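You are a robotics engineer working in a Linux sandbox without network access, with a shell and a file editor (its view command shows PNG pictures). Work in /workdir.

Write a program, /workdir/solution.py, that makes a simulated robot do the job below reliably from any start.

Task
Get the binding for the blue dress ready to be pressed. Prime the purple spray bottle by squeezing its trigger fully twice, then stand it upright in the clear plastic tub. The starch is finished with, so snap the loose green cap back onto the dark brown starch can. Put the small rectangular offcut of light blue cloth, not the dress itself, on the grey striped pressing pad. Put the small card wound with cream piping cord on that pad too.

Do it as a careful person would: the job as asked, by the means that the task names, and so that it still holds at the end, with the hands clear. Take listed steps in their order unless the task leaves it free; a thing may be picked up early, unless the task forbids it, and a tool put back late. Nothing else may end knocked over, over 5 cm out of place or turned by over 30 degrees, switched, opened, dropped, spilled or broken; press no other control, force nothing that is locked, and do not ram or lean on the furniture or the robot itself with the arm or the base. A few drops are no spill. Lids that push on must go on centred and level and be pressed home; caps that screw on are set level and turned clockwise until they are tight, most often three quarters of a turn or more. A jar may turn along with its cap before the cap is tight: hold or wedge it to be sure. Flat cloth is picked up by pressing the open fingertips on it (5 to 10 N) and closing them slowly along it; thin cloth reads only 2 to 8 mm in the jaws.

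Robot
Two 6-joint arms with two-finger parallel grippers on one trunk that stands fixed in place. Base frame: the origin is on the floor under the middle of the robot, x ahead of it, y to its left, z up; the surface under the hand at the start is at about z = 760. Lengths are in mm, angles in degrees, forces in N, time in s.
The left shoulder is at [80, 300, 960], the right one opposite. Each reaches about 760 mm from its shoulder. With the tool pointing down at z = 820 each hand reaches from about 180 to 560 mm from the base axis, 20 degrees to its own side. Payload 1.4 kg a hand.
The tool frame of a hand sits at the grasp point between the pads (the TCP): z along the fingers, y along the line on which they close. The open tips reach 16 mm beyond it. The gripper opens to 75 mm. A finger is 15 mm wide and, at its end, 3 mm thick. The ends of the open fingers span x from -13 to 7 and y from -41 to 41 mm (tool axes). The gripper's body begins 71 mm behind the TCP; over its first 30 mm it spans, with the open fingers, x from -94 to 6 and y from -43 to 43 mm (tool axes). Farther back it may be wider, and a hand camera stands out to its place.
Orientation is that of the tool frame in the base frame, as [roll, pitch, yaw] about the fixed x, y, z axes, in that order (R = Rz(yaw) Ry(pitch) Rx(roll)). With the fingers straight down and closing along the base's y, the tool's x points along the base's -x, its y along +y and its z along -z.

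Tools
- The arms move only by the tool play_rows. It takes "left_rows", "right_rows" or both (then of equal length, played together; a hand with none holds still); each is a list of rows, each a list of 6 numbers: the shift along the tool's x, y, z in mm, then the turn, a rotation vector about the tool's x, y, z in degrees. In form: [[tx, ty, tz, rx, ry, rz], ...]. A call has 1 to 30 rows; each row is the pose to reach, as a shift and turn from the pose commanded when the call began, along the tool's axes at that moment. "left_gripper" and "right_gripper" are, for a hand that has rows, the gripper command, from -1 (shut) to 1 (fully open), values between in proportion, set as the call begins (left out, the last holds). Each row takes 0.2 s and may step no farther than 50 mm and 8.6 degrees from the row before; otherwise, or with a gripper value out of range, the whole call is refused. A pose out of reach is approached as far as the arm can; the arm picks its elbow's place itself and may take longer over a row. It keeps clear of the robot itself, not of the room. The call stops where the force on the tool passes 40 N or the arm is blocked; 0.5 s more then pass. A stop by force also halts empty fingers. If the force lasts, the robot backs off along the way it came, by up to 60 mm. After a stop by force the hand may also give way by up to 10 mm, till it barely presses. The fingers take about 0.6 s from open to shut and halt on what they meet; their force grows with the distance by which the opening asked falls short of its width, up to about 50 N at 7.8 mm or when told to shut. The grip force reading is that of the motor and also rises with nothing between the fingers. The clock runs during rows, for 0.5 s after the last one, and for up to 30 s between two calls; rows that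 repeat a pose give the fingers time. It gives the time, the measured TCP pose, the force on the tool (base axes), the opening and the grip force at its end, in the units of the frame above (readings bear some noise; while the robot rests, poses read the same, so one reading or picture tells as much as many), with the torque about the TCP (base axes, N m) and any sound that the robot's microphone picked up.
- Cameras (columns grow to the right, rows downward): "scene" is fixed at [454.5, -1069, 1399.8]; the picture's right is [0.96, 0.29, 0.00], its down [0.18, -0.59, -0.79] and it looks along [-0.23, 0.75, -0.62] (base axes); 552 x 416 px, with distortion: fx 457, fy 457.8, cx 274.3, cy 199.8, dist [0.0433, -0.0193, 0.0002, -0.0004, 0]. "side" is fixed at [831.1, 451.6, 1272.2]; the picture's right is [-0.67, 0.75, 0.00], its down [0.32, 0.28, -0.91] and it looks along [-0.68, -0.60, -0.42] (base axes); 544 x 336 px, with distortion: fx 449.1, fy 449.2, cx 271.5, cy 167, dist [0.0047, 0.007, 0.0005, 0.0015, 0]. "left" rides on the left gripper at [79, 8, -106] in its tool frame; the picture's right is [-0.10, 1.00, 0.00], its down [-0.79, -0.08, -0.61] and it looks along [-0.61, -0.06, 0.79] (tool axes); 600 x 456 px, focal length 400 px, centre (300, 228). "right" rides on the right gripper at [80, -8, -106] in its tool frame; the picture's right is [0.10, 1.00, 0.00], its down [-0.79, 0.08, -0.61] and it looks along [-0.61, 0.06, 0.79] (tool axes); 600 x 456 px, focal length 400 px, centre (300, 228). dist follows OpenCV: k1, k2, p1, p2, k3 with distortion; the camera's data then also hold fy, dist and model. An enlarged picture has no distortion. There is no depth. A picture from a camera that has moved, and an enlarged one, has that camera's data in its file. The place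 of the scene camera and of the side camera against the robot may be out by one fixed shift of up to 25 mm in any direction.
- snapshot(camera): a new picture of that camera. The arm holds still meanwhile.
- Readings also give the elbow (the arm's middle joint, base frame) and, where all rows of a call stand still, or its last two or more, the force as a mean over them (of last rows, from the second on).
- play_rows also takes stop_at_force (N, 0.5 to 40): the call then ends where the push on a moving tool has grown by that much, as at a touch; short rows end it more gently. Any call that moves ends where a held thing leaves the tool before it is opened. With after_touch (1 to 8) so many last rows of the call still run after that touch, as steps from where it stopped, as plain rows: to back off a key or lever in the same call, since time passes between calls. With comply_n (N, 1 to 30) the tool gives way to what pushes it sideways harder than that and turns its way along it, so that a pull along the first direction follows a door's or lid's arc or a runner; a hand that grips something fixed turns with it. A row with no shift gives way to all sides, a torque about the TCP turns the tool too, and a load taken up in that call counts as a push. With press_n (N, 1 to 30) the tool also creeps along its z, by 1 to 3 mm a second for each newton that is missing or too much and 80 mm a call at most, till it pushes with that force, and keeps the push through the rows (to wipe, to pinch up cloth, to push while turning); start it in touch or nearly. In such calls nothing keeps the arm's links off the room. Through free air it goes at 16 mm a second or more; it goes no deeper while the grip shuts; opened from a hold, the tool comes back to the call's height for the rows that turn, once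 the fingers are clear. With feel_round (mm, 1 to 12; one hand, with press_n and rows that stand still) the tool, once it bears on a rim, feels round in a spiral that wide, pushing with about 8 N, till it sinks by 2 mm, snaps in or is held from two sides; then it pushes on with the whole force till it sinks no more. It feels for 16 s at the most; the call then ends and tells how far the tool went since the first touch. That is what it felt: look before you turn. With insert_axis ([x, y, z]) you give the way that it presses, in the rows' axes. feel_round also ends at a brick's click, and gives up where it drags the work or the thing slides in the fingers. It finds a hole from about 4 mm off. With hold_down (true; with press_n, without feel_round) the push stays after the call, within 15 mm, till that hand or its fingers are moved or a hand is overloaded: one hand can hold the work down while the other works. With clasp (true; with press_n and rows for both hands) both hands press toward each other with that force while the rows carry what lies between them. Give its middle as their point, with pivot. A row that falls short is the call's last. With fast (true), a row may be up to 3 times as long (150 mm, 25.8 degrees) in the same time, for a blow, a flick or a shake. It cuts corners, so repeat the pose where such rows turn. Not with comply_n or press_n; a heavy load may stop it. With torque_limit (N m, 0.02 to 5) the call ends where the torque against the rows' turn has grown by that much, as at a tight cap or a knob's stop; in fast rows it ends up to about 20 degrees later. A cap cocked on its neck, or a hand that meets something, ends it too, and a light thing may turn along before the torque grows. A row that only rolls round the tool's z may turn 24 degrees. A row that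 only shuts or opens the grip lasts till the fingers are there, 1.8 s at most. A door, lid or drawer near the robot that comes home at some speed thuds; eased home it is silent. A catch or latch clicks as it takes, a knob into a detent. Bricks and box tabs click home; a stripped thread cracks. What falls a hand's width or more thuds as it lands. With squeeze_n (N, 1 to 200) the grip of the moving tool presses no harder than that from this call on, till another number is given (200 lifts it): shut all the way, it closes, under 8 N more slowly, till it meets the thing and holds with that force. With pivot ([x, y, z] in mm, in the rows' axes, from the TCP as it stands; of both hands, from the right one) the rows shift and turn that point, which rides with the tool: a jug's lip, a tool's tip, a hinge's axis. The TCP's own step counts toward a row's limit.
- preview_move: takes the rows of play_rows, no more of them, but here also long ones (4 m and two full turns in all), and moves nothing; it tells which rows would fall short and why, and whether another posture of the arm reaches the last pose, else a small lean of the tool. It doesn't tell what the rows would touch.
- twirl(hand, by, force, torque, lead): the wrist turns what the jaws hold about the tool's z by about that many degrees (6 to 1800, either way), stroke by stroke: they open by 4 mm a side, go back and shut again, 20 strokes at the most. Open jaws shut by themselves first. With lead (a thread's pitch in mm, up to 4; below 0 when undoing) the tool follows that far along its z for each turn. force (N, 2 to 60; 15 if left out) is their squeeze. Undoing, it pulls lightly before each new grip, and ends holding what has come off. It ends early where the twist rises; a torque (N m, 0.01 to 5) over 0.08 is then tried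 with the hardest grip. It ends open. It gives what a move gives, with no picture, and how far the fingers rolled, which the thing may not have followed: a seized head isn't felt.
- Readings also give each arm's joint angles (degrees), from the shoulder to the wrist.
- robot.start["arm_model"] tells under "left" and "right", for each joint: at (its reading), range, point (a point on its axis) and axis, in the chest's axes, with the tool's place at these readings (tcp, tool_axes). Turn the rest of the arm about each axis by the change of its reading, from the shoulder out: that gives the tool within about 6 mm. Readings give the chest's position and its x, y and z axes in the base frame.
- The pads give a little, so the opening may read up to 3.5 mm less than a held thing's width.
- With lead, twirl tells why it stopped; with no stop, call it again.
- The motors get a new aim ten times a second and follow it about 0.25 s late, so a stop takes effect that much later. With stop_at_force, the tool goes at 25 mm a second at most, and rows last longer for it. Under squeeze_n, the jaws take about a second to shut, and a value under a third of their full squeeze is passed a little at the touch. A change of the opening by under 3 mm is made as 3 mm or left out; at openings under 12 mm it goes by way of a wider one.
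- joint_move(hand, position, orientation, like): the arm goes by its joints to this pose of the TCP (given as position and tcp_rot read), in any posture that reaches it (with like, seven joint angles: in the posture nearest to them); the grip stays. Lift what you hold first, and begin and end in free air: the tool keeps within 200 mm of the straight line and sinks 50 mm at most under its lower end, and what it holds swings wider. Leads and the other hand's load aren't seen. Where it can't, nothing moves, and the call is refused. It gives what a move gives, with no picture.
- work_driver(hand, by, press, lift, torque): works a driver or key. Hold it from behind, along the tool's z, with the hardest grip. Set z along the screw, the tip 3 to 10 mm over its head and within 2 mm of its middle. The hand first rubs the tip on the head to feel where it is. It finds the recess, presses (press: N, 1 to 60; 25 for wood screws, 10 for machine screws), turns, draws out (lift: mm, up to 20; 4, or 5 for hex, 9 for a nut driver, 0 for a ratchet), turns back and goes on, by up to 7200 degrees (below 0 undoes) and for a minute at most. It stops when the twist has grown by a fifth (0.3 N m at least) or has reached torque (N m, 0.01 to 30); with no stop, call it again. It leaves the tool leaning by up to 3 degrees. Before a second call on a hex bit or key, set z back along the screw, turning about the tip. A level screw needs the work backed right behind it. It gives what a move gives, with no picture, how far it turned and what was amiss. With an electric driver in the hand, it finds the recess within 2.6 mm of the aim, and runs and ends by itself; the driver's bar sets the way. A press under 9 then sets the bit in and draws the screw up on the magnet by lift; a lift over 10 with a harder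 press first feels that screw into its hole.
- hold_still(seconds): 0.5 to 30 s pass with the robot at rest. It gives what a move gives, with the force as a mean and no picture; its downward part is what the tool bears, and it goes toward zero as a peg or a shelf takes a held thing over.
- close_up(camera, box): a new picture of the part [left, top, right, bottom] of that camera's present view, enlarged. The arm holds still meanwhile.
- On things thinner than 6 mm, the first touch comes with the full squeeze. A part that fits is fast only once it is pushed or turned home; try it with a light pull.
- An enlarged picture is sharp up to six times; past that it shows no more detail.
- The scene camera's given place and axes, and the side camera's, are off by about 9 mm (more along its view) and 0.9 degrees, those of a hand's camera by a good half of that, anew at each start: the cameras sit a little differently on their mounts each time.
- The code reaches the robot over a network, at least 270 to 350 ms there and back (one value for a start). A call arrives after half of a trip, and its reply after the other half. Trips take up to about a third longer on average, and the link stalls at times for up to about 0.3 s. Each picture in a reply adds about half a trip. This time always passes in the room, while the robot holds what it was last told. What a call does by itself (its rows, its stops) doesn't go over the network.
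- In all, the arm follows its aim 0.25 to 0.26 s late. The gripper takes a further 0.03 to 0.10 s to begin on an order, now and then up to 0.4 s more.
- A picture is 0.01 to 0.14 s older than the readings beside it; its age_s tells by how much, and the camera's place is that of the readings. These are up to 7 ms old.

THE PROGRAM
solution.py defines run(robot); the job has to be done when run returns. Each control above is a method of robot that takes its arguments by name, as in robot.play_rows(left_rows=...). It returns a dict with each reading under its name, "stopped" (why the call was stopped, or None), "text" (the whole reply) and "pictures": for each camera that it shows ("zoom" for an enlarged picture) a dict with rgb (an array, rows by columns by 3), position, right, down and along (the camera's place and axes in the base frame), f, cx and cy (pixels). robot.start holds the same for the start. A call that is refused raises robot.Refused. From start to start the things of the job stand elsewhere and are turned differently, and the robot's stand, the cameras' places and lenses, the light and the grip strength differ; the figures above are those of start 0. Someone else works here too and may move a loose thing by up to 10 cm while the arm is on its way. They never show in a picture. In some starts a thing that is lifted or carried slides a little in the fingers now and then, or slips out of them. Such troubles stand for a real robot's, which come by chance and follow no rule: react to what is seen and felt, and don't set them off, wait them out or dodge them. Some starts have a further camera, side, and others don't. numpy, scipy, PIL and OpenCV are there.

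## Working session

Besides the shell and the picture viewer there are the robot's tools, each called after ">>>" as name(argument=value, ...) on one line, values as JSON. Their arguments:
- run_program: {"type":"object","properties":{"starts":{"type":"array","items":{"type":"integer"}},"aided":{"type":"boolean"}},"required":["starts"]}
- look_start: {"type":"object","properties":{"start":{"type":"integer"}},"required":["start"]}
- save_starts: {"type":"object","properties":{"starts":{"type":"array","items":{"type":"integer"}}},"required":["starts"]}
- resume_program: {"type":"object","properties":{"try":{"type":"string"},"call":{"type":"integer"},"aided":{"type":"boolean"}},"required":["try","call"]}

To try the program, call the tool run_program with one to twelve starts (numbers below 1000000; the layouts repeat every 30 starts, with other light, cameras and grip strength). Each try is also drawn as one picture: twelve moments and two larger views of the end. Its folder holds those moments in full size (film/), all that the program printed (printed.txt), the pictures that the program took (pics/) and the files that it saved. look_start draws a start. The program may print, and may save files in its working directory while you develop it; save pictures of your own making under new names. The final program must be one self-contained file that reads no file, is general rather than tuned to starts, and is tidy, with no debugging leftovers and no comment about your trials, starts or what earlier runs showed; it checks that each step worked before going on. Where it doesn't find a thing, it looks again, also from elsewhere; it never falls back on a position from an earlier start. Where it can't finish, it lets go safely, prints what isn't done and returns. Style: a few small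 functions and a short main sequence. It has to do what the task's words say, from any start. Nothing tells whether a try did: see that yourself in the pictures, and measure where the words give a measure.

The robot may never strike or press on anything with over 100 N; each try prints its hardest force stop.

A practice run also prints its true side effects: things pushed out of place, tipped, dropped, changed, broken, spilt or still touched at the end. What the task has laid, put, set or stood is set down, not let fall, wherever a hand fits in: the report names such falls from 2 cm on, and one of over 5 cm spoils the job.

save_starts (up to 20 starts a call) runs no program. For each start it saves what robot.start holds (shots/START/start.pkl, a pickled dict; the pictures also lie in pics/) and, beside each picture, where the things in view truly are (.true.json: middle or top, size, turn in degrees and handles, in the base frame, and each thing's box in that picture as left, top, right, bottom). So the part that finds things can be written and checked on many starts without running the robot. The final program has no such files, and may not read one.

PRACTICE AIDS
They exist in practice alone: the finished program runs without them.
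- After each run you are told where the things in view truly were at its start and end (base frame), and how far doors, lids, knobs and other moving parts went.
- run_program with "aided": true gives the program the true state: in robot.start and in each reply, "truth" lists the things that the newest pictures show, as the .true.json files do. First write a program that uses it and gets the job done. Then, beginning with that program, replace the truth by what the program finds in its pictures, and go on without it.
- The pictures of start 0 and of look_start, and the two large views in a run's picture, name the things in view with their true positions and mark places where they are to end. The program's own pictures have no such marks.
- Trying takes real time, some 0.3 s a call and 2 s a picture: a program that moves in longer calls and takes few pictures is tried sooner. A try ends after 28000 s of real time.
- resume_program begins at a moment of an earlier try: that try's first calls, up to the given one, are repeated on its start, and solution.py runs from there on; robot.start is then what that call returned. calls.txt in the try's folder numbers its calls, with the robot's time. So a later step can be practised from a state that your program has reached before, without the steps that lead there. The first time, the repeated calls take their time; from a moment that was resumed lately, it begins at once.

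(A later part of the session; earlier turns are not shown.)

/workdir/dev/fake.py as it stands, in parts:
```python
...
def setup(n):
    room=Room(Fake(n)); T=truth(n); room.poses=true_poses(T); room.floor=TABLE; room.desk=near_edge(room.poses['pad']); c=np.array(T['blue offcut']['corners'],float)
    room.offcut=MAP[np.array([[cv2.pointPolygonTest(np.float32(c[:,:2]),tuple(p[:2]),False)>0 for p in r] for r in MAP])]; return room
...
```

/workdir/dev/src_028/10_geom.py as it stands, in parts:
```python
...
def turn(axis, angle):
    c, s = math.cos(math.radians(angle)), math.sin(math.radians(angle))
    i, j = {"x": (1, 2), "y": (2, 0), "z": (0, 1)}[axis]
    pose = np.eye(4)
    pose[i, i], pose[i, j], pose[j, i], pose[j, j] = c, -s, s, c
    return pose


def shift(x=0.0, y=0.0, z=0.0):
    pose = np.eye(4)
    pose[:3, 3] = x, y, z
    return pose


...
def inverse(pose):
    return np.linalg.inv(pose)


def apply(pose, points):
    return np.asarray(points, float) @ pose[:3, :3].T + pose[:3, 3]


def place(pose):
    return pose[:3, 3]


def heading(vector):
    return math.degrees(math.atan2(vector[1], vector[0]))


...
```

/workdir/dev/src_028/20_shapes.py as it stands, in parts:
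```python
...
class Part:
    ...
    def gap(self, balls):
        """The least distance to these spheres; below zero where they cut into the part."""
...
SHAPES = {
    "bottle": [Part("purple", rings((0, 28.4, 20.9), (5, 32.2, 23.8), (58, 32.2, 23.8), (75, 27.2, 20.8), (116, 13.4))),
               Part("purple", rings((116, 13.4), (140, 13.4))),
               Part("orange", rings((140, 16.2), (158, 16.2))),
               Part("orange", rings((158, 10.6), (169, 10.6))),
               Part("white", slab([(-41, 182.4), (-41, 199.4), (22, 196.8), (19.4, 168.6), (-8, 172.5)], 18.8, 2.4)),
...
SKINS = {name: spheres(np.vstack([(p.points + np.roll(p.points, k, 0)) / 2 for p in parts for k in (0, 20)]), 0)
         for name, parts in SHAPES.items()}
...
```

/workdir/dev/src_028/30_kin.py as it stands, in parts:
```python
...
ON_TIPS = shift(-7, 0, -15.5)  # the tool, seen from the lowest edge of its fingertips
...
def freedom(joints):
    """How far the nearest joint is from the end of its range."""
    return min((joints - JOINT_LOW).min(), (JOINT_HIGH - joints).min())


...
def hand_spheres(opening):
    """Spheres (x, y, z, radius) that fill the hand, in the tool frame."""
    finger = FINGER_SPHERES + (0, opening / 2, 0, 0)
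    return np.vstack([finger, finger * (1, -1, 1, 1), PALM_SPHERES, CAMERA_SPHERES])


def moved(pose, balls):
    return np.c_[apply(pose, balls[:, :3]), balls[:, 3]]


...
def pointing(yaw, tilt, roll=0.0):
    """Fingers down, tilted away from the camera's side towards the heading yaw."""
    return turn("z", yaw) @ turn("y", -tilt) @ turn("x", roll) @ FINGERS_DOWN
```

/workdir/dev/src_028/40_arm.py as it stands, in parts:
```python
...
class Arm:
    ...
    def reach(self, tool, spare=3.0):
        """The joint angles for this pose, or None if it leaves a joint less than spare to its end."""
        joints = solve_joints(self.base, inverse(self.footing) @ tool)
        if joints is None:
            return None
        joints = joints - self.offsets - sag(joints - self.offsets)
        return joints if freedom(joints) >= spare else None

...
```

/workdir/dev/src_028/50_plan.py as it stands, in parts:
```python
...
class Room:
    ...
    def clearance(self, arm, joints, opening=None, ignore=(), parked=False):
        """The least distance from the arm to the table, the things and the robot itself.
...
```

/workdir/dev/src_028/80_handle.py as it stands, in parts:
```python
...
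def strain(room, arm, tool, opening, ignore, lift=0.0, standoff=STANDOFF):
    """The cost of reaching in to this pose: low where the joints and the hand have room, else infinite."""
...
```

```bash
cd /workdir/dev/src; cat 50_plan.py 80_handle.py 94_pad.py
```

```text
# ---------------------------------------------------------------- keeping clear

class Room:
    """The robot's arms and what it knows of the things around them."""

    def __init__(self, robot):
        self.robot = robot
        self.arms = [Arm(robot, "left"), Arm(robot, "right")]
        self.poses, self.offcut, self.squeezes, self.snapped = {}, None, 0, False
        self.fallen = set()  # things that slipped out of the fingers and have yet to be set down properly
        self.floor = TABLE + 212  # until the things are found, all below this counts as taken
        self.desk = None  # a frame on the near edge of the work, its x pointing away from the robot
        self.random = np.random.default_rng(0)

    def other(self, arm):
        return self.arms[arm is self.arms[0]]

    def besides(self, name):
        return {thing: pose for thing, pose in self.poses.items() if thing != name}

    def gap_to_things(self, balls, ignore=()):
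        gaps = [CROSSBAR.gap(balls)]
        for name, pose in self.poses.items():
            if name not in ignore and OUTLINES[name].gap(local := moved(inverse(pose), balls)) < 40:
                gaps += [part.gap(local) for part in SHAPES[name]]
        return min(gaps)

    def gap_round(self, name, pose):
        """The least distance from a thing in this pose to the others."""
        return self.gap_to_things(moved(pose, SKINS[name]), [name])

    def clearance(self, arm, joints, opening=None, ignore=(), parked=False):
        """The least distance from the arm to the table, the things and the robot itself.

        With parked, the other arm is taken to be out of the way, unless it holds something.
        """
        other = self.other(arm)
        hand, motors, links = arm.body(joints, arm.opening if opening is None else opening)
        moving = np.vstack([hand, motors, links[5:]])
        lowest = moving[moving[:, 3] > 6] if "table" in ignore else moving
        gaps = [(lowest[:, 2] - lowest[:, 3]).min() - self.floor,
                self.gap_to_things(moving, (arm.load, *ignore)), length(moving[:, :2]).min() - 130,
                sphere_gap(hand[hand[:, 3] < 30], links) + 10, sphere_gap(hand[-2:], motors) + 15]
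        return min(*gaps, sphere_gap(moving[moving[:, 3] > 9], other.bulk(parked and not other.load)) - 25)

    def route(self, arm, goal):
        """A clear path in joint angles for the empty hand, or None."""
        start = arm.joints
        ends = [(q, self.clearance(arm, q) - 1) for q in (start, goal)]

        def clear(q):
            return self.clearance(arm, q) >= min(20, *(gap + 0.3 * np.abs(q - end).max() for end, gap in ends))

        def detour():
            shares = np.sort(self.random.uniform(-0.2, 1.2, self.random.integers(1, 3))).clip(0, 1)
            spread = self.random.uniform(0.2, 1.5) * np.array([15, 15, 15, 20, 20, 20])
            rise = self.random.uniform(0, 1) * np.array([0, -25, 0, 10, 0, 0])
            return [np.clip(start + s * (goal - start) + rise + self.random.normal(0, spread),
                            JOINT_LOW + 4, JOINT_HIGH - 4) for s in shares]

        ways = [np.array([start, *stops, goal]) for stops in [[]] + [detour() for _ in range(600)]]
        for way in sorted(ways, key=lambda way: length(np.diff(way, axis=0) * (2, 2, 2, 1, 1, 0.5)).sum()):
            path = [q for a, b in zip(way, way[1:]) for q in np.linspace(a, b, 2 + int(np.abs(a - b).max() / 2))[1:]]
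            if all(clear(path[k]) for k in self.random.permutation(len(path))):
                return path
        return None

    def travel(self, arm, goal):
        """Take the empty hand to these joint angles, sending the other arm aside if it is in the way."""
        arm.resync()
        free = self.clearance(arm, goal) >= min(20, self.clearance(arm, goal, parked=True))
        path = self.route(arm, goal) if free else None
        if path is None and self.park(self.other(arm)):
            path = self.route(arm, goal)
        if path is None:
            raise Trouble("there is no clear way for the arm")
        if not arm.follow(path):
            raise Trouble("the arm was stopped on its way")

    def park(self, arm):
        """Fold an empty arm back in front of its shoulder; False if it stays where it is."""
        if arm.load or np.abs(arm.joints - PARKED).max() < 4:
            return False
        arm.resync()
        path = self.route(arm, PARKED)
        return path is not None and arm.follow(path)


def lookouts():
    """Many postures with the first joint at zero, and the tool's pose in each, seen from the arm's base."""
    joints = np.random.default_rng(1).uniform([0, -30, -50, -90, -35, -110], [0, 70, 60, -6, 35, 110], (30000, 6))
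    joints = joints[np.abs(joints[:, 1:4].sum(1) + 5) < 40]
    tools = np.array([link_frames((0, 0, 0), q)[-1] for q in joints])
    useful = (np.abs(tools[:, 2, 3]) < 140) & (tools[:, 0, 3] > 150)
    return joints[useful], tools[useful]


LOOKOUT_JOINTS, LOOKOUT_TOOLS = lookouts()


def outlook(room, arm, target, distance, wrist=None, unlike=()):
    """Joint angles from which the arm's camera looks down on the target, or None.

    wrist gives the angles wished for its last two joints; unlike lists camera places to keep away from.
    """
    cameras = LOOKOUT_TOOLS @ arm.mount
    high = LOOKOUT_TOOLS[:, 2, 3] + arm.base[2] > room.floor + 36
    choices = []
    for swing in heading(target - arm.base) + np.arange(-60, 61, 6):
        frame = shift(*arm.base) @ turn("z", swing)
        sight = apply(inverse(frame), target) - cameras[:, :3, 3]
        seen = np.einsum("ni,nij->nj", sight, cameras[:, :3, :3])
        aside = length(seen[:, :2] / np.maximum(seen[:, 2:], 1) - (0, -0.28))
        joints = LOOKOUT_JOINTS + (swing, 0, 0, 0, 0, 0)
        cost = (400 * aside ** 2 + 60 * np.abs(np.log(length(sight) / distance)) + 80 * sight[:, 2] / length(sight)
                + 0.05 * length(joints - arm.joints))
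        if wrist is not None:
            cost += 0.5 * length((joints[:, 4:] - wrist) * (1.5, 1))
        for eye in unlike:
            cost += 0.3 * np.maximum(0, 130 - length(apply(frame, cameras[:, :3, 3]) - eye))
        keep = high & (aside < 0.4)
        choices.append(np.c_[cost[keep], joints[keep]])
    choices = np.vstack(choices)
    ranked = choices[np.argsort(choices[:, 0])[:600], 1:]
    return next((q for q in ranked if room.clearance(arm, q, parked=True) >= 22), None)


# ---------------------------------------------------------------- taking, carrying and setting down

STANDOFF = 65.0
LEAST_STRAIN = 7.4
# The tool's pose in the thing's frame, the opening to come in with, the thing's width there, the squeeze, a cost.
Grasp = namedtuple("Grasp", "tool opening width squeeze cost")


def backed_off(tool, by=STANDOFF):
    return tool @ shift(z=-by)


def strain(room, arm, tool, opening, ignore, lift=0.0, standoff=STANDOFF):
    """The cost of reaching in to this pose: low where the joints and the hand have room, else infinite."""
    path = arm.reach_all([backed_off(tool, standoff), backed_off(tool, standoff / 2), tool, shift(z=lift) @ tool])
    if path is None:
        return math.inf
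    gap = min(room.clearance(arm, joints, opening, (*ignore, "table"), parked=True) for joints in path)
    spare = min(freedom(joints) for joints in path)
    return math.inf if gap < 5 else 150 / min(gap, 30) + 60 / min(spare, 25)


def plan_move(room, name, grasps, goals, lift, onto=()):
    """The arm, the grasp and the goal with which the thing is moved most easily. Goals are (pose, cost)."""
    start = room.poses[name]
    options = [(grasp.cost + strain(room, arm, start @ grasp.tool, grasp.opening, [name], lift), arm, grasp)
               for arm in room.arms for grasp in grasps]
    least, plan = math.inf, None
    for cost, arm, grasp in sorted(options, key=lambda option: option[0]):
        for goal, extra in goals:
            if cost + extra + LEAST_STRAIN < least and (joints := arm.reach(goal @ grasp.tool)) is not None:
                total = (cost + extra + (np.abs(joints - arm.reach(start @ grasp.tool)).max() / 80) ** 2
                         + strain(room, arm, goal @ grasp.tool, grasp.opening, [name, *onto], lift))
                if total < least and (not lift or carrying_route(
                        room, arm, name, inverse(grasp.tool), start, shift(z=lift) @ goal, 60)):
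                    least, plan = total, (arm, grasp, goal)
    if plan is None:
        raise Blocked(f"no hand can move the {name} from where it is")
    return plan


def reach_for(room, name, planner):
    """Bring an open hand round the thing, looking on the way whether it is still there. Gives the plan."""
    for _ in range(4):
        arm, grasp, goal = planner()
        room.park(room.other(arm))
        room.travel(arm, arm.reach(backed_off(room.poses[name] @ grasp.tool)))
        arm.set_grip(grasp.opening)
        if (seen := glance(room, arm, name)) is not None:
            tool = seen @ grasp.tool
            arm.slide(backed_off(tool, 45))
            if arm.slide(tool, 35) and (seen := glance(room, arm, name)) is not None:
                arm.settle(seen @ grasp.tool)
                miss = apply(inverse(seen @ grasp.tool), place(arm.tool))
                return arm, grasp._replace(tool=grasp.tool @ shift(miss[0], 0, miss[2])), goal
            arm.slide(backed_off(tool))
        locate(room, name)
    raise Trouble(f"the hand did not get round the {name}")


def let_go(room, arm, opening, standoff=STANDOFF):
    """Open the fingers and draw the hand back."""
    if arm.lift:
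        arm.press(0)
    if arm.load in SHAPES:
        room.poses[arm.load] = upright(arm.tool @ arm.hold)
    arm.load = None
    arm.set_grip(opening)
    for by in (standoff, standoff / 2):
        if arm.reach(backed_off(arm.tool, by), spare=0) is not None:
            return arm.slide(backed_off(arm.tool, by), 60)


def pick_up(room, name, planner):
    """Close a hand on the thing. Gives the plan."""
    arm, grasp, goal = reach_for(room, name, planner)
    if abs(arm.set_grip(0, grasp.squeeze) - grasp.width) > 6:
        let_go(room, arm, grasp.opening)
        raise Trouble(f"the fingers missed the {name}")
    arm.load, arm.grasp, arm.hold, arm.held_at = name, grasp, inverse(grasp.tool), arm.opening
    arm.origin = room.poses[name]
    arm.lift, arm.bearing = WEIGHTS[name], apply(arm.hold, (0, 0, OUTLINES[name].high[2] / 3))
    return arm, grasp, goal


def check_hold(room, arm, view=None):
    """Make sure that the load is still in the fingers and, given a view, see how far it has slid in them."""
    name = arm.load
    if arm.emptied:
        room.poses[name] = grounded(room.poses, arm.tool @ arm.hold)
        arm.load, arm.lift = None, 0.0
        room.fallen.add(name)
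        raise Trouble(f"the {name} slipped out of the fingers")
    if view and name != "card":
        taken = arm.tool @ inverse(arm.grasp.tool)
        fits = [fit(name, shift(z=-sunk) @ taken, [view], {}, HELD, (8, 5, 3)) for sunk in range(0, 31, 6)]
        pose, share = best(fits)
        if share > min(0.27, 0.1 + 2 * fits[0].share):
            arm.hold = inverse(arm.tool) @ pose
    room.poses[name] = arm.tool @ arm.hold


def carrying_route(room, arm, name, hold, start, goal, tries):
    """A low and clear path in joint angles that takes a held thing from start to goal, or None."""
    twist = to_row(inverse(start) @ goal)[3:]

    def gap(pose, joints):
        return min(room.gap_round(name, pose), room.gap_round(name, shift(z=-SAG_ROOM[name]) @ pose),
                   room.clearance(arm, joints, OUTLINES[name].high[1] * 2, [name, "table"], parked=True))

    def detour(daring):
        """Three poses on the way, and how far each rises above the start."""
        far_round = length(twist) > 110 and room.random.uniform() < 0.5
        around = twist * (1 - 360 / length(twist)) if far_round else twist
        aside = room.random.normal(0, 150 * daring, (3, 3)).clip(-120, 120) * (1, 1, 0) * (room.random.uniform() < 0.6)
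        tops = [shift(*share * (place(goal) - place(start)) + offset) @ start @ from_row(np.r_[0, 0, 0, share * around])
                for share, offset in zip((0, 0.5, 1), aside * [[0.3], [1], [0.3]])]
        return tops, 200 * daring * np.array([room.random.uniform(), 1, room.random.uniform()])

    def path_over(tops, rises, margin):
        tops = [shift(z=max(0, start[2, 3] + 18 + rise - top[2, 3])) @ top for top, rise in zip(tops, rises)]
        stops = [start, shift(z=18) @ start, *tops, goal]
        poses = [pose for a, b in zip(stops, stops[1:]) for pose in between(a, b)]
        path = arm.reach_all([pose @ inverse(hold) for pose in poses], spare=1)
        needs = [min(margin, *(least + 0.1 * length(place(pose) - end) for end, least in ends)) for pose in poses]
        clear = path and all(gap(poses[k], path[k]) >= needs[k] for k in room.random.permutation(len(path)))
        return path if clear else None

    ends = [(pose, arm.reach(pose @ inverse(hold), spare=0)) for pose in (start, goal)]
    if any(joints is None for _, joints in ends):
        return None
    ends = [(place(pose), gap(pose, joints) - 2) for pose, joints in ends]
    for daring in np.linspace(0, 1, tries):
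        tops, rises = detour(daring)
        if path := path_over(tops, rises, 16 - 11 * daring):
            lower = (path_over(tops, rises.clip(0, limit), 16) for limit in np.arange(20, rises.max(), 15))
            return next(filter(None, lower), path)
    return None


def carry(room, arm, goal):
    """Take the load to this pose and see how it sits in the fingers there."""
    room.park(room.other(arm))
    path = carrying_route(room, arm, arm.load, arm.hold, arm.tool @ arm.hold, goal, 600)
    if path is None:
        raise Trouble(f"there is no clear way for the {arm.load}")
    if not arm.follow(path, 90):
        check_hold(room, arm)
        raise Trouble(f"the arm was stopped while it carried the {arm.load}")
    arm.resync()
    check_hold(room, arm, View(room, arm))


def hover(room, arm, target, goal, offset):
    """Carry the load to that offset from its goal on the target, which may have been moved. Gives the goal."""
    for _ in range(3):
        on_target = inverse(room.poses[target]) @ goal
        carry(room, arm, shift(*offset) @ goal)
        if glance(room, arm, target) is None:
            locate(room, target)
            room.park(room.other(arm))
        before, goal = goal, room.poses[target] @ on_target
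        if length(place(goal) - place(before)) < 20:
            return goal
    raise Trouble(f"the {target} does not stay in its place")


def set_down(room, arm, goal, opening):
    """Lower the load from straight above until it stands in this pose, and let go."""
    name = arm.load
    above = shift(z=max(8.0, room.poses[name][2, 3] - goal[2, 3])) @ goal @ inverse(arm.hold)
    arm.slide(above, 40)
    arm.settle(above, 2, place(arm.hold))
    check_hold(room, arm, View(room, arm))
    arm.slide(shift(z=-4) @ goal @ inverse(arm.hold), 40)
    check_hold(room, arm)
    if apply(room.poses[name], OUTLINES[name].points)[:, 2].min() > goal[2, 3] + SAG_ROOM[name] + 12:
        arm.slide(above, 40)
        raise Trouble(f"the {name} came down on something else")
    let_go(room, arm, opening)
    room.poses[name] = grounded(room.poses, room.poses[name])
    room.fallen.discard(name)


def free_places(room, name, around, distances):
    """Upright poses for the thing on bare table at these distances from a place, away from the table's edge."""
    for distance, angle in itertools.product(distances, range(0, 360, 30)):
        x, y, _ = around + apply(turn("z", angle), (distance, 0, 0))
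        pose = shift(x, y, TABLE) @ turn("z", heading(room.poses[name][:, 0]))
        if apply(inverse(room.desk), place(pose))[0] > 0 and room.gap_round(name, pose) > 12:
            yield pose


def plan_push(room, name, grasps):
    """The arm, the shut fingers' pose and the goal for a push that makes room for a grasp."""
    start = room.poses[name]

    def ease(goal):
        return sum((grasp.cost + strain(room, arm, goal @ grasp.tool, grasp.opening, [name], 40)) ** -2.0
                   for arm in room.arms for grasp in grasps[::5])

    goals = [goal for goal in free_places(room, name, place(start), (50, 80))
             if min(room.gap_round(name, pose) for pose in between(start, goal)) >= min(4, room.gap_round(name, start))]
    for goal in sorted(goals, key=ease, reverse=True):
        behind = shift(*place(start)) @ turn("z", heading(place(goal) - place(start)))
        back = apply(inverse(behind) @ start, SKINS[name][:, :3])[:, 0].min()
        tips = inverse(start) @ behind @ shift(back - 13)
        pushes = [Grasp(tips @ shift(z=z) @ pointing(*angles) @ ON_TIPS, 0, 0, 0, z / 2) for z in (9, PAD_HEIGHT + 6)
                  for angles in itertools.product(range(0, 360, 30), (0, 20, 40), (-20, 0, 20))]
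        pushes = [push for push in pushes if SHAPES[name][0].gap(moved(push.tool, hand_spheres(0))) > 3]
        with contextlib.suppress(Blocked):
            return plan_move(room, name, pushes, [(shift(*15 * behind[:3, 0]) @ goal, 0)], 0)
    raise Blocked(f"no hand can move the {name} from where it is")


def push_clear(room, name, grasps):
    """Push a low thing into the open with the fingertips."""
    arm, push, goal = reach_for(room, name, lambda: plan_push(room, name, grasps))
    start = room.poses[name]
    for pose in (start, goal, between(goal, start, 10)[0]):
        arm.slide(shift(z=-4) @ pose @ push.tool, 40)
    let_go(room, arm, 0)
    room.poses[name] = goal
    locate(room, name)


def fetch(room, name, grasps, goals, lift, onto):
    """Pick up a low thing, first pushing it into the open if no hand fits round it. goals gives them when called."""
    def planner():
        return plan_move(room, name, grasps, goals(), lift, [onto])

    try:
        return pick_up(room, name, planner)
    except Blocked:
        push_clear(room, name, grasps)
        return pick_up(room, name, planner)


# ---------------------------------------------------------------- the offcut and the card

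PINCH = 34.0
# Across the cord, not across the card's edges.
CARD_GRASPS = [Grasp(shift(along, 0, 21) @ pointing(yaw + skew, tilt) @ shift(3), FULL_OPENING,
                     60 + abs(skew) / 5, 12, abs(tilt) / 20 + abs(along) / 9 + abs(skew) / 4)
               for yaw in (0, 180) for skew in (-12, 0, 12) for along in (-14, 0, 14) for tilt in range(-30, 51, 10)]


def pad_spots(room, margin):
    """Places on the pad that are at least that far from its edges."""
    x, y, z = OUTLINES["pad"].high - (margin, margin, 0)
    return apply(room.poses["pad"], box(np.linspace(-x, x, 7), np.linspace(-y, y, 5), [z]))


def touching(room, arm, point, yaw):
    """The easiest pose of the tool with the lowest edge of its fingertips at this point, and its cost."""
    ignore = ["pad"] if inset(room.poses["pad"], point) > 20 else []
    poses = {tilt: shift(*point) @ pointing(yaw, tilt) @ ON_TIPS for tilt in range(5, 66, 10)}
    return min(((pose, strain(room, arm, pose, PINCH, ignore) + abs(tilt - 25) / 8) for tilt, pose in poses.items()),
               key=lambda option: option[1])


def plan_pinch(room):
    """The arm and its poses for pinching the offcut at its near end, lifting it clear and trailing it onto the pad."""
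    cloth, centre, lane = room.offcut, room.offcut.mean(0), near_edge(room.poses["pad"])
    along = np.linalg.svd((cloth - centre) * (1, 1, 0), full_matrices=False)[2][0]
    along *= math.copysign(1, along @ lane[:3, 0])
    end = centre + along * (((cloth - centre) @ along).min() + 22)
    over, goal = apply(lane, [(275, 10, PAD_HEIGHT + 150), (120, 10, PAD_HEIGHT + 3)])
    options = []
    for point, swing in itertools.product(cloth[::5], range(-80, 81, 20)):
        pads = apply(shift(*point) @ turn("z", heading(along) + swing), box((-12, 12), np.linspace(-25, 25, 3), [0]))
        cost = length(point - end) / 3 + abs(swing) / 12 + 4 * (cdist(pads, cloth).min(1) - 3).clip(0).mean()
        options += [(cost, arm, point, swing) for arm in room.arms]
    least, plan = 150, None
    for cost, arm, point, swing in sorted(options, key=lambda option: option[0]):
        poses = []
        for stop, way in ((point, along), (np.r_[point[:2], over[2]], along), (over, lane[:, 0]), (goal, lane[:, 0])):
            if cost < least:
                pose, effort = touching(room, arm, stop, heading(way) + swing)
                poses, cost = [*poses, pose], cost + effort - LEAST_STRAIN
        if cost < least:
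            least, plan = cost, (arm, *poses)
    if plan is None:
        raise Trouble("no hand gets at the offcut")
    return plan


def offcut_in_place(room, arm):
    """Whether this hand sees the offcut where it was."""
    blue = evidence([View(room, arm)], room.poses, "blue", np.median(room.offcut[:, 2]) - TABLE + 2)
    away = cdist(MAP[blue != 0][:, :2], room.offcut[:, :2]).min(1)
    agree = (blue[blue != 0] > 0) == (away < 3)
    return (away < 3).sum() > 60 and agree[away < 30].mean() > 0.8


def pinch_offcut(room, arm, pinch):
    """Press the open fingertips on the offcut and close them along it."""
    room.park(room.other(arm))
    room.travel(arm, arm.reach(backed_off(pinch)))
    arm.set_grip(PINCH)
    if not offcut_in_place(room, arm):
        raise Trouble("the offcut is not where it was")
    arm.slide(shift(z=12) @ pinch, 60)
    arm.slide(shift(z=-7) @ pinch, 40)
    arm.bearing = -place(ON_TIPS)
    arm.press(8)
    arm.set_grip(0, 7)
    arm.load, arm.held_at = "offcut", arm.set_grip(0, 40)
    arm.press(0)


def lay_offcut(room):
    arm, pinch, *way = plan_pinch(room)
    pinch_offcut(room, arm, pinch)
    for pose in way:
        if not arm.slide(pose, 60) or arm.opening < 0.6:
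            room.fallen.add("offcut")
            raise Trouble("the offcut did not stay in the fingers")
    let_go(room, arm, PINCH + 15)
    room.fallen.discard("offcut")
    room.offcut = room.offcut + place(way[-1]) - place(pinch)


def lay_card(room):
    def cost(point):
        free = min(length(room.offcut - point).min(), inset(room.poses["pad"], point) - 10)
        return max(0, 70 - free) / 4 + length(point - place(room.poses["card"])) / 100

    def goals():
        return [(shift(*point) @ turn("z", heading(room.poses["card"][:, 0]) + yaw), cost(point) + abs(yaw) / 60)
                for point in sorted(pad_spots(room, 70), key=cost)[:12] for yaw in range(-90, 91, 30)]

    arm, grasp, goal = fetch(room, "card", CARD_GRASPS, goals, 30, "pad")
    carry(room, arm, shift(z=16) @ goal)
    set_down(room, arm, goal, grasp.opening)
```

```bash
cd /workdir/dev; cat x_dbg.py mc3.py fake.py; cat src/78_look.py
```

```text
def lean(pose):
    """The angle between a pose's z axis and the vertical."""
    return math.degrees(math.acos(np.clip(pose[2, 2], -1, 1)))


import pickle,traceback,time,functools
np.set_printoptions(precision=1,suppress=True,linewidth=190)
LOG=[];VIEWS=[];ROOM=[];TRUE={}
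def say(*a): print(f"{max(x.reply['clock'] for x in ROOM[0].arms):.0f}" if ROOM else '',*a,file=open('log.txt','a'))
def pp(P): return f"{place(P)} y{heading(P[:,0]):.0f} l{lean(P):.1f}"
def note(r):
    for t in r.get('truth',[]):
        if 'centre' in t: TRUE[t['name']]=t
def zoom(room,X,half=130):
    p=room.robot.start['pictures']['scene']; s=apply(inverse(camera_pose(p)),X); u=np.array([p['cx'],p['cy']])+p['f']*s[:2]/s[2]; h=p['f']*half/s[2]
    note(room.robot.close_up(camera='scene',box=[int(v) for v in np.clip(np.r_[u-h,u+h],0,[551,415]*2)]))
def hook(owner,name,after):
    f=owner[name] if isinstance(owner,dict) else getattr(owner,name)
    @functools.wraps(f)
    def g(*a,**k):
        try: r=f(*a,**k)
        except Trouble as e:
            if not hasattr(e,'said'): e.said=1; say('TROUBLE in',name,e)
            raise
        after(r,*a,**k); return r
    owner.__setitem__(name,g) if isinstance(owner,dict) else setattr(owner,name,g)
G=globals()
def _play(r,self,commands,o):
    LOG.append(dict(hand=self.name,cmd=self.command,known=self.command_known,q=self.motors,tool=self.tool,o=o,r={k:v for k,v in self.reply.items() if k!='truth'}))
    if not r: say('  stop',self.name,self.reply['stopped'][:110])
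    for l in self.reply['text'].split('\n'):
        if not l.startswith(('clock','left_','right_','chest','stopped')) and l.strip() and 'joints allow' not in l and 'stops so far' not in l: say('  ',l[:120])
hook(Arm,'call',_play); hook(Room,'__init__',lambda r,self,robot:ROOM.append(self))
hook(View,'__init__',lambda r,self,room,arm,picture=None:VIEWS.append(dict(hand=arm.name,pose=self.pose,joints=self.joints,tool=arm.tool,cast=arm.cast,free=np.packbits(self.free),png=cv2.imencode('.png',self.rgb)[1],poses=dict(room.poses),offcut=room.offcut,load=arm.load,hold=arm.hold,opening=arm.opening)))
LAST={}
hook(G,'best',lambda r,*a,**k:LAST.update(fit=r))
hook(G,'glance',lambda r,room,arm,name,view=None:say(f'v{len(VIEWS)-1} glance',arm.name,name,r is not None,*((pp(LAST['fit'][0]),round(LAST['fit'][1],2)) if name!='offcut' else ())))
hook(G,'spot',lambda r,room,name,views,*a:say(f'v{len(VIEWS)-1} spot',name,len(views),r,round(LAST['fit'][1],2),'' if not r else pp(room.poses[name]) if name!='offcut' else f'{room.offcut.mean(0)} {len(room.offcut)*16}'))
hook(G,'check_hold',lambda r,room,arm,look=None:say(f'v{len(VIEWS)-1} hold',arm.load,arm.opening,place(arm.hold),pp(room.poses[arm.load]),round(LAST['fit'][1],2) if look else ''))
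hook(G,'plan_move',lambda r,room,name,*a,**k:say('plan',name,r[0].name,'tilt',round(180-lean(r[2]@r[1].tool)),r[0].reach(room.poses[name]@r[1].tool).round(),pp(r[2])))
hook(Arm,'set_grip',lambda r,self,opening,squeeze=200:(opening==0 and r>1) and say('  grip',r,self.reading('grip_force')))
hook(Arm,'press',lambda r,self,f,j=None:f and say('  press',f,'' if j is None else place(self.tool)-place(self.frames(j)[-1]),self.reading('contact_force'),self.opening))
for n in ('carry','set_down','reach_for','pick_up','locate'): hook(G,n,lambda *a,**k:None)
hook(G,'plan_pinch',lambda r,room:say('pinch',r[0].name,pp(r[1]),pp(r[2])))
hook(G,'achieve',lambda r,room,step,*a:say('##',step.__name__,r))
_pc=press_cap
def press_cap(arm,seat):
    if TRUE:
        View(ROOM[0],arm); R=turn('z',-heading(arm.tool[:,0]))[:3,:3]
        say('TRUE cap-seat',R@(np.array(TRUE['starch can cap']['centre'])-TRUE['starch can']['centre']-(0,0,61)),'belief',R@(place(arm.tool@arm.hold)-place(seat)),'hold',R@(place(arm.tool@arm.hold)-place(arm.tool@inverse(arm.grasp.tool))),{k:v for k,v in TRUE['starch can cap'].items() if k not in('name','centre','size','yaw','box')})
    return _pc(arm,seat)
_survey=survey
def survey(room):
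    c=CAL.get(round(float(room.robot.start['pictures']['scene']['position'][0]),1))
    if c:
        for a,e in zip(room.arms,c['arms']): a.offsets,a.mount,a.footing,a.cast=map(np.array,e)
        room.poses={k:np.array(p) for k,p in c['poses'].items()}; room.offcut=np.array(c['offcut']); room.floor=TABLE; room.desk=near_edge(room.poses['pad'])
    else:
        _survey(room)
        pickle.dump({round(float(room.robot.start['pictures']['scene']['position'][0]),1):dict(arms=[[x.round(6).tolist() for x in (a.offsets,a.mount,a.footing,a.cast)] for a in room.arms],poses={k:p.round(6).tolist() for k,p in room.poses.items()},offcut=room.offcut.tolist())},open('survey.pkl','wb'))
_run=G.get('run')
def run(robot):
    note(robot.start); _snap=robot.snapshot
    class R:
        def __getattr__(s,n): return getattr(r0,n)
        def snapshot(s,**k): r=_snap(**k); note(r); return r
    r0,robot=robot,R()
    try:
        if 'trial' in G: room=Room(robot); survey(room); trial(room)
        else: _run(robot)
    except Exception: say(traceback.format_exc()[-700:])
    say('end; cpu',round(time.process_time())); pickle.dump(LOG,open('log.pkl','wb')); pickle.dump(VIEWS,open('views.pkl','wb'))
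import sys
sys.argv,args=sys.argv[:1],sys.argv[1:]
exec(open('/workdir/dev/fake.py').read().split("if __name__")[0])
for n in eval(args[0]):
  for rep in eval(args[1]):
    rng=np.random.default_rng(n*1000+rep)
    room=setup(n); OUT.clear(); t=time.time(); P=room.poses
    for name in ('bottle','can','cap'):
        while True:
            c=shift(*apply(turn('z',rng.uniform(0,360)),(rng.uniform(30,100),0,0)))@P[name]@turn('z',rng.uniform(-180,180))
            if room.gap_to_things(moved(c,SKINS[name]),[name])>8 and apply(inverse(room.desk),place(c))[0]>-20: break
        P[name]=c
    d=' '.join(f"{k}{place(P[k])[:2]}y{heading(P[k][:,0]):.0f}" for k in ('bottle','can','cap'))
    for step in (prime_bottle,stow_bottle,cap_can):
        try: step(room)
        except Trouble as e:
            OUT.append(f"!!{step.__name__}: {e} {d}"); break
    print(n,rep,*OUT,f'{time.time()-t:.0f}s',flush=True)
import glob,time,sys,traceback
exec(open('/workdir/dev/lib.py').read())
np.set_printoptions(precision=0)
class Fake:
    Refused=KeyError
    def __init__(s,n): s.start=load(n); s.r=dict(s.start); s.r['stopped']=None; s.n=0
    def pose(s,h):
        p=shift(*s.r[h+'_position']); p[:3,:3]=Rotation.from_euler('xyz',s.r[h+'_tcp_rot'],degrees=True).as_matrix(); return p
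    def joint_move(s,hand,position,orientation,like): s.r=dict(s.r); s.r['clock']+=1; s.r[hand+'_position']=position; s.r[hand+'_tcp_rot']=orientation; return s.r
    def play_rows(s,**k):
        h='left' if 'left_rows' in k else 'right'; s.n+=len(k[h+'_rows']); p=s.pose(h)@from_row(k[h+'_rows'][-1])
        if h+'_gripper' in k: s.r[h+'_grip_width']=max((k[h+'_gripper']+1)*37.5,W[0] if k.get('squeeze_n')!=10 else 0)
        return s.joint_move(h,place(p),Rotation.from_matrix(p[:3,:3]).as_euler('xyz',degrees=True),0)
W=[0]; OUT=[]
def glance(room,arm,name,view=None): return room.poses[name]
def View(room,arm): return namedtuple('V','pose hide')(arm.tool@arm.mount,lambda *a:0)
def spot(room,name,views,near=None):

    return True
Arm.listen=lambda s:'click snap'
def check_hold(room,arm,look=True): room.poses[arm.load]=arm.tool@arm.hold
_rf=reach_for
def reach_for(room,name,planner):
    p=_rf(room,name,planner); W[0]=p[1].width; a=p[0]; OUT.append(f"{name[:3]}{a.name[0].upper()}{180-lean(a.tool):.0f}/g{room.clearance(a,a.joints,None,(name,'table')):.0f}/f{freedom(a.joints):.0f}"); return p
_cr=carrying_route
def carrying_route(room,arm,*a):
    p=_cr(room,arm,*a)
    if p and a[-1]>100: OUT.append(f"h{max((arm.frames(q)[-1]@arm.hold)[2,3] for q in p)-760:.0f}")
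    return p
STIFFNESS=STIFFNESS*1e4
def say(*a): pass
def zoom(*a): pass
def pp(*a): pass
def offcut_in_place(room,arm): W[0]=4; OUT.append(f"clo{arm.name[0].upper()}{180-lean(arm.tool):.0f}/f{freedom(arm.joints):.0f}"); return True
def setup(n):
    room=Room(Fake(n)); T=truth(n); room.poses=true_poses(T); room.floor=TABLE; room.desk=near_edge(room.poses['pad']); c=np.array(T['blue offcut']['corners'],float)
    room.offcut=MAP[np.array([[cv2.pointPolygonTest(np.float32(c[:,:2]),tuple(p[:2]),False)>0 for p in r] for r in MAP])]; return room
if __name__=='__main__':
  for n in eval(sys.argv[1]):
    room=setup(n); OUT.clear(); t=time.time()
    for step in sys.argv[2:]:
        try: globals()[step](room)
        except Trouble as e:
            OUT.append('!!'+str(e))
            for a in room.arms: a.load=None
    print(n,*OUT,f'{time.time()-t:.0f}s',flush=True)
# ---------------------------------------------------------------- looking

def view_of(room, arm, target, distance, wrist=None, unlike=()):
    """Move the arm's camera over the target; a list with the view from there, empty if there is no such place."""
    joints = outlook(room, arm, target, distance, wrist, [place(view.pose) for view in unlike])
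    if joints is None:
        return []
    if arm.opening > 5 and room.clearance(arm, arm.joints, 0) > 15:
        arm.set_grip(0, 10)
    try:
        room.park(room.other(arm))
        room.travel(arm, joints)
    except Trouble:
        return []
    return [View(room, arm)]


def spot(room, name, views):
    """Search the views for a thing and note where it is; False if they do not show it."""
    if name == "offcut":
        found = find_offcut(views, room.poses)
        room.offcut = room.offcut if found is None else found
    else:
        found = find(name, views, room.besides(name), room.poses.get(name))
        room.poses.update({} if found is None else {name: found})
    return found is not None


def whereabouts(room, name):
    return room.offcut.mean(0) if name == "offcut" else middle(name, room.poses[name])


def look_closer(room, target, distance, views, count):
    """Views of the target unlike those that there are, by the nearest free hand that can get one."""
    new = []
    for arm in sorted((arm for arm in room.arms if not arm.load), key=lambda arm: length(target - arm.base)):
        while len(new) < count and (view := view_of(room, arm, target, distance, unlike=[*views, *new])):
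            new += view
    return new


def locate(room, name, around=None):
    """Look for a thing where it was last, then in wider and wider circles. Gives the views."""
    around = whereabouts(room, name) if around is None else around
    floor, views = room.floor, []
    room.floor = max(floor, TABLE + (OUTLINES[name].high[2] if name in OUTLINES else 0))
    try:
        for radius, angle in [(0, 0), (0, 0), *itertools.product((150, 300), (90, 270, 0, 180))]:
            target = around + apply(turn("z", heading(around) + angle), (radius, 0, 0))
            views += look_closer(room, target, 330 if name in ROUND else 420, views, 1 if radius else 2)
            if views and spot(room, name, views):
                return views
    finally:
        room.floor = floor
    raise Trouble(f"the {name} was not found")


def middle_of_work(views):
    """Roughly where the purple bottle stands, or straight ahead if no view shows it."""
    found = [view.on_level(np.argwhere(grow((view.mask("purple") > 0.5) & view.free, -4))[:, ::-1], TABLE + 60)
             for view in views]
    found = np.vstack(found)
    found = found[length(found[:, :2]) < 700]
    return turn("z", np.clip(heading(np.median(found, axis=0)), -40, 10) if len(found) > 50 else 0)


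def near_edge(pad):
    """A frame just inside the pad's near edge, which lies along that of the table; its x points across the pad."""
    ends = [pad @ turn("z", yaw) @ shift(30 - OUTLINES["pad"].high[0]) for yaw in (0, 180)]
    return min(ends, key=lambda end: length(place(end)[:2]))


def survey(room):
    """Look the table over with both hands, learn the arms' errors from that, and find every thing."""
    views = [View(room, arm, room.robot.start["pictures"][arm.name]) for arm in room.arms]
    tours = ([(25, -20, -50), (15, 20, 50), (-15, 20, -40), (-25, 0, 0), (-5, -20, 40), (5, 0, 0)],
             [(10, 20, 50), (0, -20, -50), (-30, -20, 40), (-42, 0, 0), (-20, 20, -40), (-10, 0, 0)])
    for arm, tour in zip(room.arms, tours):
        for angle, *wrist in tour:
            target = apply(middle_of_work(views) @ turn("z", angle), (470, 0, TABLE))
            views += view_of(room, arm, target, 400, wrist)
        arm.cast = balance([view for view in views if view.arm is arm])
    for view in views:
        view.masks.clear()
    calibrate(room.arms, views)
    for name in (*SIGNS, "offcut"):
        if not spot(room, name, views):
            locate(room, name, apply(middle_of_work(views), (470, 0, TABLE)))
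    room.floor, room.desk = TABLE, near_edge(room.poses["pad"])


def glance(room, arm, name, views=None):
    """The thing's pose as this hand now sees it, errors of the arm included; None if it is no longer there."""
    known, views = room.poses[name], views or [View(room, arm)]
    pose, share = best(fit(name, known, views, room.besides(name), NEARBY, searches)
                       for searches in ((7, 5, 4), (18, 12, 7, 4)))
    before, after, twist = middle(name, known), middle(name, pose), to_row(pose @ inverse(known))[5]
    if share < STILL_THERE[name] or length(after - before) > 16 or abs(twist) > 12:
        return None
    room.poses[name] = shift(*after[:2]) @ turn("z", twist) @ shift(*-before[:2]) @ known
    return pose
```

```bash
cd /workdir/dev; cat lib.py; cat mc.py; nproc; cat > w1.py <<'E'
import sys
sys.argv=sys.argv[:1]
exec(open('/workdir/dev/fake.py').read().split("if __name__")[0])
room=setup(0); P=room.poses
print({k:(place(v),round(heading(v[:,0]))) for k,v in P.items()})
P['can']=shift(223,-211,760); P['cap']=shift(223,-211,866); P['bottle']=shift(438,-127,764)@turn('z',-15)
P['card']=shift(221,-335,760)@turn('z',128)
start=P['card']
for arm in room.arms:
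    res=[]
    for yaw,skew,along,tilt,roll in itertools.product((0,180),(-12,0,12),(-14,0,14),range(-60,71,10),(-20,-10,0,10,20)):
        tool=start@shift(along,0,21)@pointing(yaw+skew,tilt,roll)@shift(3)
        q=arm.reach(tool)
        if q is None: continue
        res.append((room.clearance(arm,q,75,('card','table'),True),freedom(q),strain(room,arm,tool,75,['card'],30),yaw,skew,along,tilt,roll))
    print(arm.name,len(res)); print(np.array(sorted(res,reverse=True)[:12]))
    res=[]
    for way in range(0,360,30):
        behind=shift(*place(start))@turn('z',way)
        back = apply(inverse(behind) @ start, SKINS['card'][:, :3])[:, 0].min()
        r=[]
        for z in (9,18,27):
          for ang in itertools.product(range(0,360,15),range(0,71,10),(-40,-20,0,20,40)):
            tool=behind@shift(back-13,0,z)@pointing(*ang)@ON_TIPS
            q=arm.reach(tool)
            if q is None: continue
            g=SHAPES['card'][0].gap(moved(inverse(start)@tool,hand_spheres(0)))
            if g<3: continue
            r.append((room.clearance(arm,q,0,('card','table'),True),freedom(q),g,z,*ang))
        print(way,len(r),np.array(max(r)) if r else '')
E
python w1.py
```

```text
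import glob
exec(''.join(open(f).read() for f in sorted(glob.glob('/workdir/dev/src/*.py'))))
from common import *
np.set_printoptions(precision=2,suppress=True,linewidth=190)
class Dummy:
    class Refused(Exception): pass
    def __init__(s,start): s.start=start
def survey_of(path):
    d=pickle.load(open(path,'rb')); room=Room(Dummy(d['start']))
    views=[View(room,a,d['start']['pictures'][a.name]) for a in room.arms]
    for l in d['log']:
        a=room.arms[l['hand']=='right']; a.take_in(l['r']); views.append(View(room,a,l['pic']))
    for a in room.arms: a.cast=balance([v for v in views if v.arm is a])
    return room,views,d
NAMES={'bottle':'small spray bottle','can':'starch can','cap':'starch can cap','card':'card of piping cord','tub':'notions tub','pad':'pressing pad'}
def true_poses(T):
    o={}
    for k,n in NAMES.items():
        t=T[n]; o[k]=shift(*t['centre'][:2],t['foot_top_z'][0])@turn('z',t.get('yaw',0))
        if k=='bottle': o[k]=o[k]@shift(8.7)
    return o
def draw(v,poses,col=(0,255,255),im=None):
    im=v.rgb.copy() if im is None else im
    for k,P in poses.items():
        for part in SHAPES.get(k,[]):
            X=apply(P,part.points)
            if apply(inverse(v.pose),X)[:,2].min()>10:
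                cv2.polylines(im,[np.int32(cv2.convexHull(np.float32(v.project(X)))*16)],True,col,1,cv2.LINE_AA,4)
    return im

PAL=dict(purple=(160,0,255),orange=(255,120,0),green=(0,255,0),brown=(255,0,0),blue=(80,140,255),pale=(220,220,220),cream=(255,255,0),table=(60,50,40))
def classes(v): return np.uint8(sum(v.mask(c)[...,None]*np.float32(p) for c,p in PAL.items()).clip(0,255)*v.free[...,None])
def calibrated(s):
    room,views,d=survey_of(f'/workdir/runs/009_start{s}/cal.pkl')
    for a,(o,m,ft) in zip(room.arms,pickle.load(open(f'/workdir/runs/009_start{s}/errs.pkl','rb'))): a.offsets,a.mount,a.footing=o,m,ft
    for v in views: v.pose=v.locate()
    return room,views,d
def show_fit(v,name,pose,others,size=400,search=5):
    px=v.project(apply(pose,np.vstack([p.points for p in SHAPES[name]]))).clip(0,[600,456]); c=(px.min(0)+px.max(0))/2; h=(px.max(0)-px.min(0)).max()/2+12; k=size/2/h
    im=cv2.warpAffine(np.uint8(255*(v.rgb/255)**.75),np.array([[k,0,size/2-k*c[0]],[0,k,size/2-k*c[1]]]),(size,size),flags=cv2.INTER_CUBIC); n=0
    for col,pts,o in outline(v,name,pose,others):
        p=v.project(pts); off=edge_offsets(v,col,p,o,search)
        for a,b,d in zip(p,o,off):
            n+=1; A=np.int32((a-c)*k+size/2).tolist(); cv2.circle(im,A,1,(0,255,255) if np.isfinite(d) else (255,0,0),-1)
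            if np.isfinite(d): cv2.line(im,A,np.int32((a+b*d-c)*k+size/2).tolist(),(255,255,0),1)
    return im,n
def logged(run):
    out=[]
    for d in pickle.load(open(f'/workdir/runs/{run}/views.pkl','rb')):
        v=View.__new__(View); v.d=d; v.rgb=cv2.imdecode(d['png'],1); v.pose=d['pose']; v.free=np.unpackbits(d['free']).reshape(456,600)>0
        v.focal=399.9; v.centre=np.array([299.5,227.5]); v.tints=tints(v.rgb); v.masks={}; v.arm=namedtuple('A','cast name')(d['cast'],d['hand']); out.append(v)
    return out
def with_survey(run,src=None):
    V=logged(run); s=int(run.split('start')[1]); room=Room(Dummy(load(s%30)))
    for a,v in zip(room.arms,logged(src) if src else V): a.given_mount=inverse(v.d['tool'])@v.d['pose']
    c=list(pickle.load(open(f'/workdir/runs/{src or run}/survey.pkl','rb')).values())[0]
    for a,e in zip(room.arms,c['arms']): a.offsets,a.mount,a.footing,a.cast=map(np.array,e)
    for v in V: v.arm=room.arms[v.d['hand']=='right']; v.joints=v.d['joints']; v.pose=v.locate()
    return room,V
def reloc(v,grains):
    p0=v.pose.copy()
    for S in (10,4):
        g=table_grain(v); P=np.vstack([match_grain(a,g,S) for a in grains])
        if len(P)<15: v.pose=p0; return None
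        px=v.project(P[:,1])
        def res(x): v.pose=shift(*place(p0))@from_row(x)@shift(*-place(p0))@p0; return (v.project(P[:,0])-px).ravel()
        r=least_squares(res,np.zeros(6),loss='soft_l1')
    res(r.x); tcp=apply(v.pose@inverse(p0),place(v.d['tool']))-place(v.d['tool']); return r.x,tcp,len(P),np.median(np.abs(r.fun)).round(2)

def lean(pose):
    """The angle between a pose's z axis and the vertical."""
    return math.degrees(math.acos(np.clip(pose[2, 2], -1, 1)))


import sys
sys.argv,args=sys.argv[:1],sys.argv[1:]
exec(open('/workdir/dev/fake.py').read().split("if __name__")[0])
rng=np.random.default_rng(int(args[1]))
for n in eval(args[0]):
  for rep in range(int(args[2])):
    room=setup(n); OUT.clear(); t=time.time(); P=room.poses
    P['bottle']=P['tub']@shift(z=4); P['cap']=P['can']@shift(z=106)
    if rep:
        room.offcut=room.offcut-room.offcut.mean(0)+apply(near_edge(P['pad']),(180,10,21))
        while True:
            c=shift(*apply(turn('z',rng.uniform(0,360)),(rng.uniform(30,100),0,0)))@P['card']@turn('z',rng.uniform(-20,20))
            if room.gap_to_things(moved(c,SKINS['card']),['card'])>2 and apply(inverse(room.desk),place(c))[0]>-30: break
        P['card']=c
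    try:
        if not rep: lay_offcut(room)
        lay_card(room)
    except Trouble as e: OUT.append(f"!!{e} {place(P['card'])} {heading(P['card'][:,0]):.0f}")
    if not rep or len(OUT)!=2 or '!!' in OUT[-1]: print(n,rep,*OUT,f'{time.time()-t:.0f}s',flush=True)
2
{'bottle': (array([ 386., -244.,  760.]), 22), 'can': (array([ 223., -211.,  760.]), 21), 'cap': (array([ 304., -177.,  760.]), -135), 'card': (array([ 250., -399.,  760.]), 129), 'tub': (array([ 453., -127.,  760.]), -45), 'pad': (array([ 122., -560.,  760.]), -45)}
left 130
[[-20.  30.  inf 180.   0. -14.  50. -20.]
 [-21.  31.  inf 180.  12. -14.  50. -20.]
 [-21.   8.  inf 180.  12. -14.  40. -20.]
 [-21.   8.  inf 180. -12.   0.  40. -20.]
 [-21.  26.  inf 180. -12. -14.  50. -10.]
 [-22.  18.  inf 180.   0.   0.  40. -20.]
 [-23.  34.  inf 180. -12.   0.  50. -20.]
 [-23.  25.  inf 180.   0. -14.  50. -10.]
 [-25.  38.  inf 180.   0.   0.  50. -20.]
 [-25.   6.  inf 180. -12.   0.  40. -10.]
 [-25.   8.  inf 180.   0.   0.  40. -10.]
 [-26.  22.  inf 180. -12. -14.  50.   0.]]
0 470 [-17.  20.   3.  18. 255.  60. -20.]
30 324 [-19.  17.  13.  27. 210.  60.   0.]
60 225 [-18.  20.  10.  27. 135.  60.  40.]
90 75 [-10.  12.   8.  27. 225.  50. -40.]
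120 60 [ -0.   7.   4.  18. 210.  40. -40.]
150 158 [12.  4.  8. 18. 45. 40. 40.]
180 373 [ 18.   9.  11.  18. 105.  50. -20.]
210 508 [ 8. 21. 16. 27. 30. 60.  0.]
240 635 [  2.  19.  14.  18.  45.  50. -40.]
270 766 [ -8.  21.   6.   9.  45.  20. -40.]
300 754 [ -9.  19.  11.  27.   0.  30. -40.]
330 664 [-12.   9.  16.  27. 285.  50. -20.]
right 571
[[ 21.  36.  12. 180.  12. -14. -30.   0.]
 [ 19.  42.  12. 180.  12. -14. -20. -10.]
 [ 15.  38.  21. 180.  12.   0. -30.   0.]
 [ 15.  43.  21. 180.  12.   0. -20. -10.]
 [ 14.  45.  13. 180.  12. -14. -20.   0.]
 [ 14.  34.  15. 180.   0. -14. -30. -10.]
 [ 14.  33.  14. 180.  12. -14. -30. -10.]
 [ 14.  35.  17. 180.  12.   0. -30. -10.]
 [ 14.  39.  15. 180.  12. -14. -30.  10.]
 [ 14.  42.  16. 180.   0. -14. -20. -10.]
 [ 13.  37.  inf 180.  12.  14. -30. -10.]
 [ 12.  37.  16. 180.   0. -14. -20. -20.]]
0 611 [  2.  31.   6.  18. 270.   0. -40.]
30 672 [ 15.  29.   9.  18. 240.   0. -40.]
60 770 [29. 19.  4. 18. 15. 10. 40.]
90 863 [ 40.  25.  15.  27. 285.   0.  40.]
120 920 [ 40.  42.  14.  18. 150.  10. -20.]
150 1037 [ 40.  39.  14.  18. 120.  10. -20.]
180 1043 [ 40.  40.  12.  18. 240.  10.  20.]
210 968 [ 40.  43.  15.  18. 210.  10.  20.]
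240 935 [ 40.  25.  18.  27. 165.   0.  40.]
270 727 [ 40.  22.   6.  27.   0.   0. -40.]
300 607 [ 21.  11.   9.  27. 135.  30.  40.]
330 605 [  4.  19.   9.  27. 105.  20.  40.]
```

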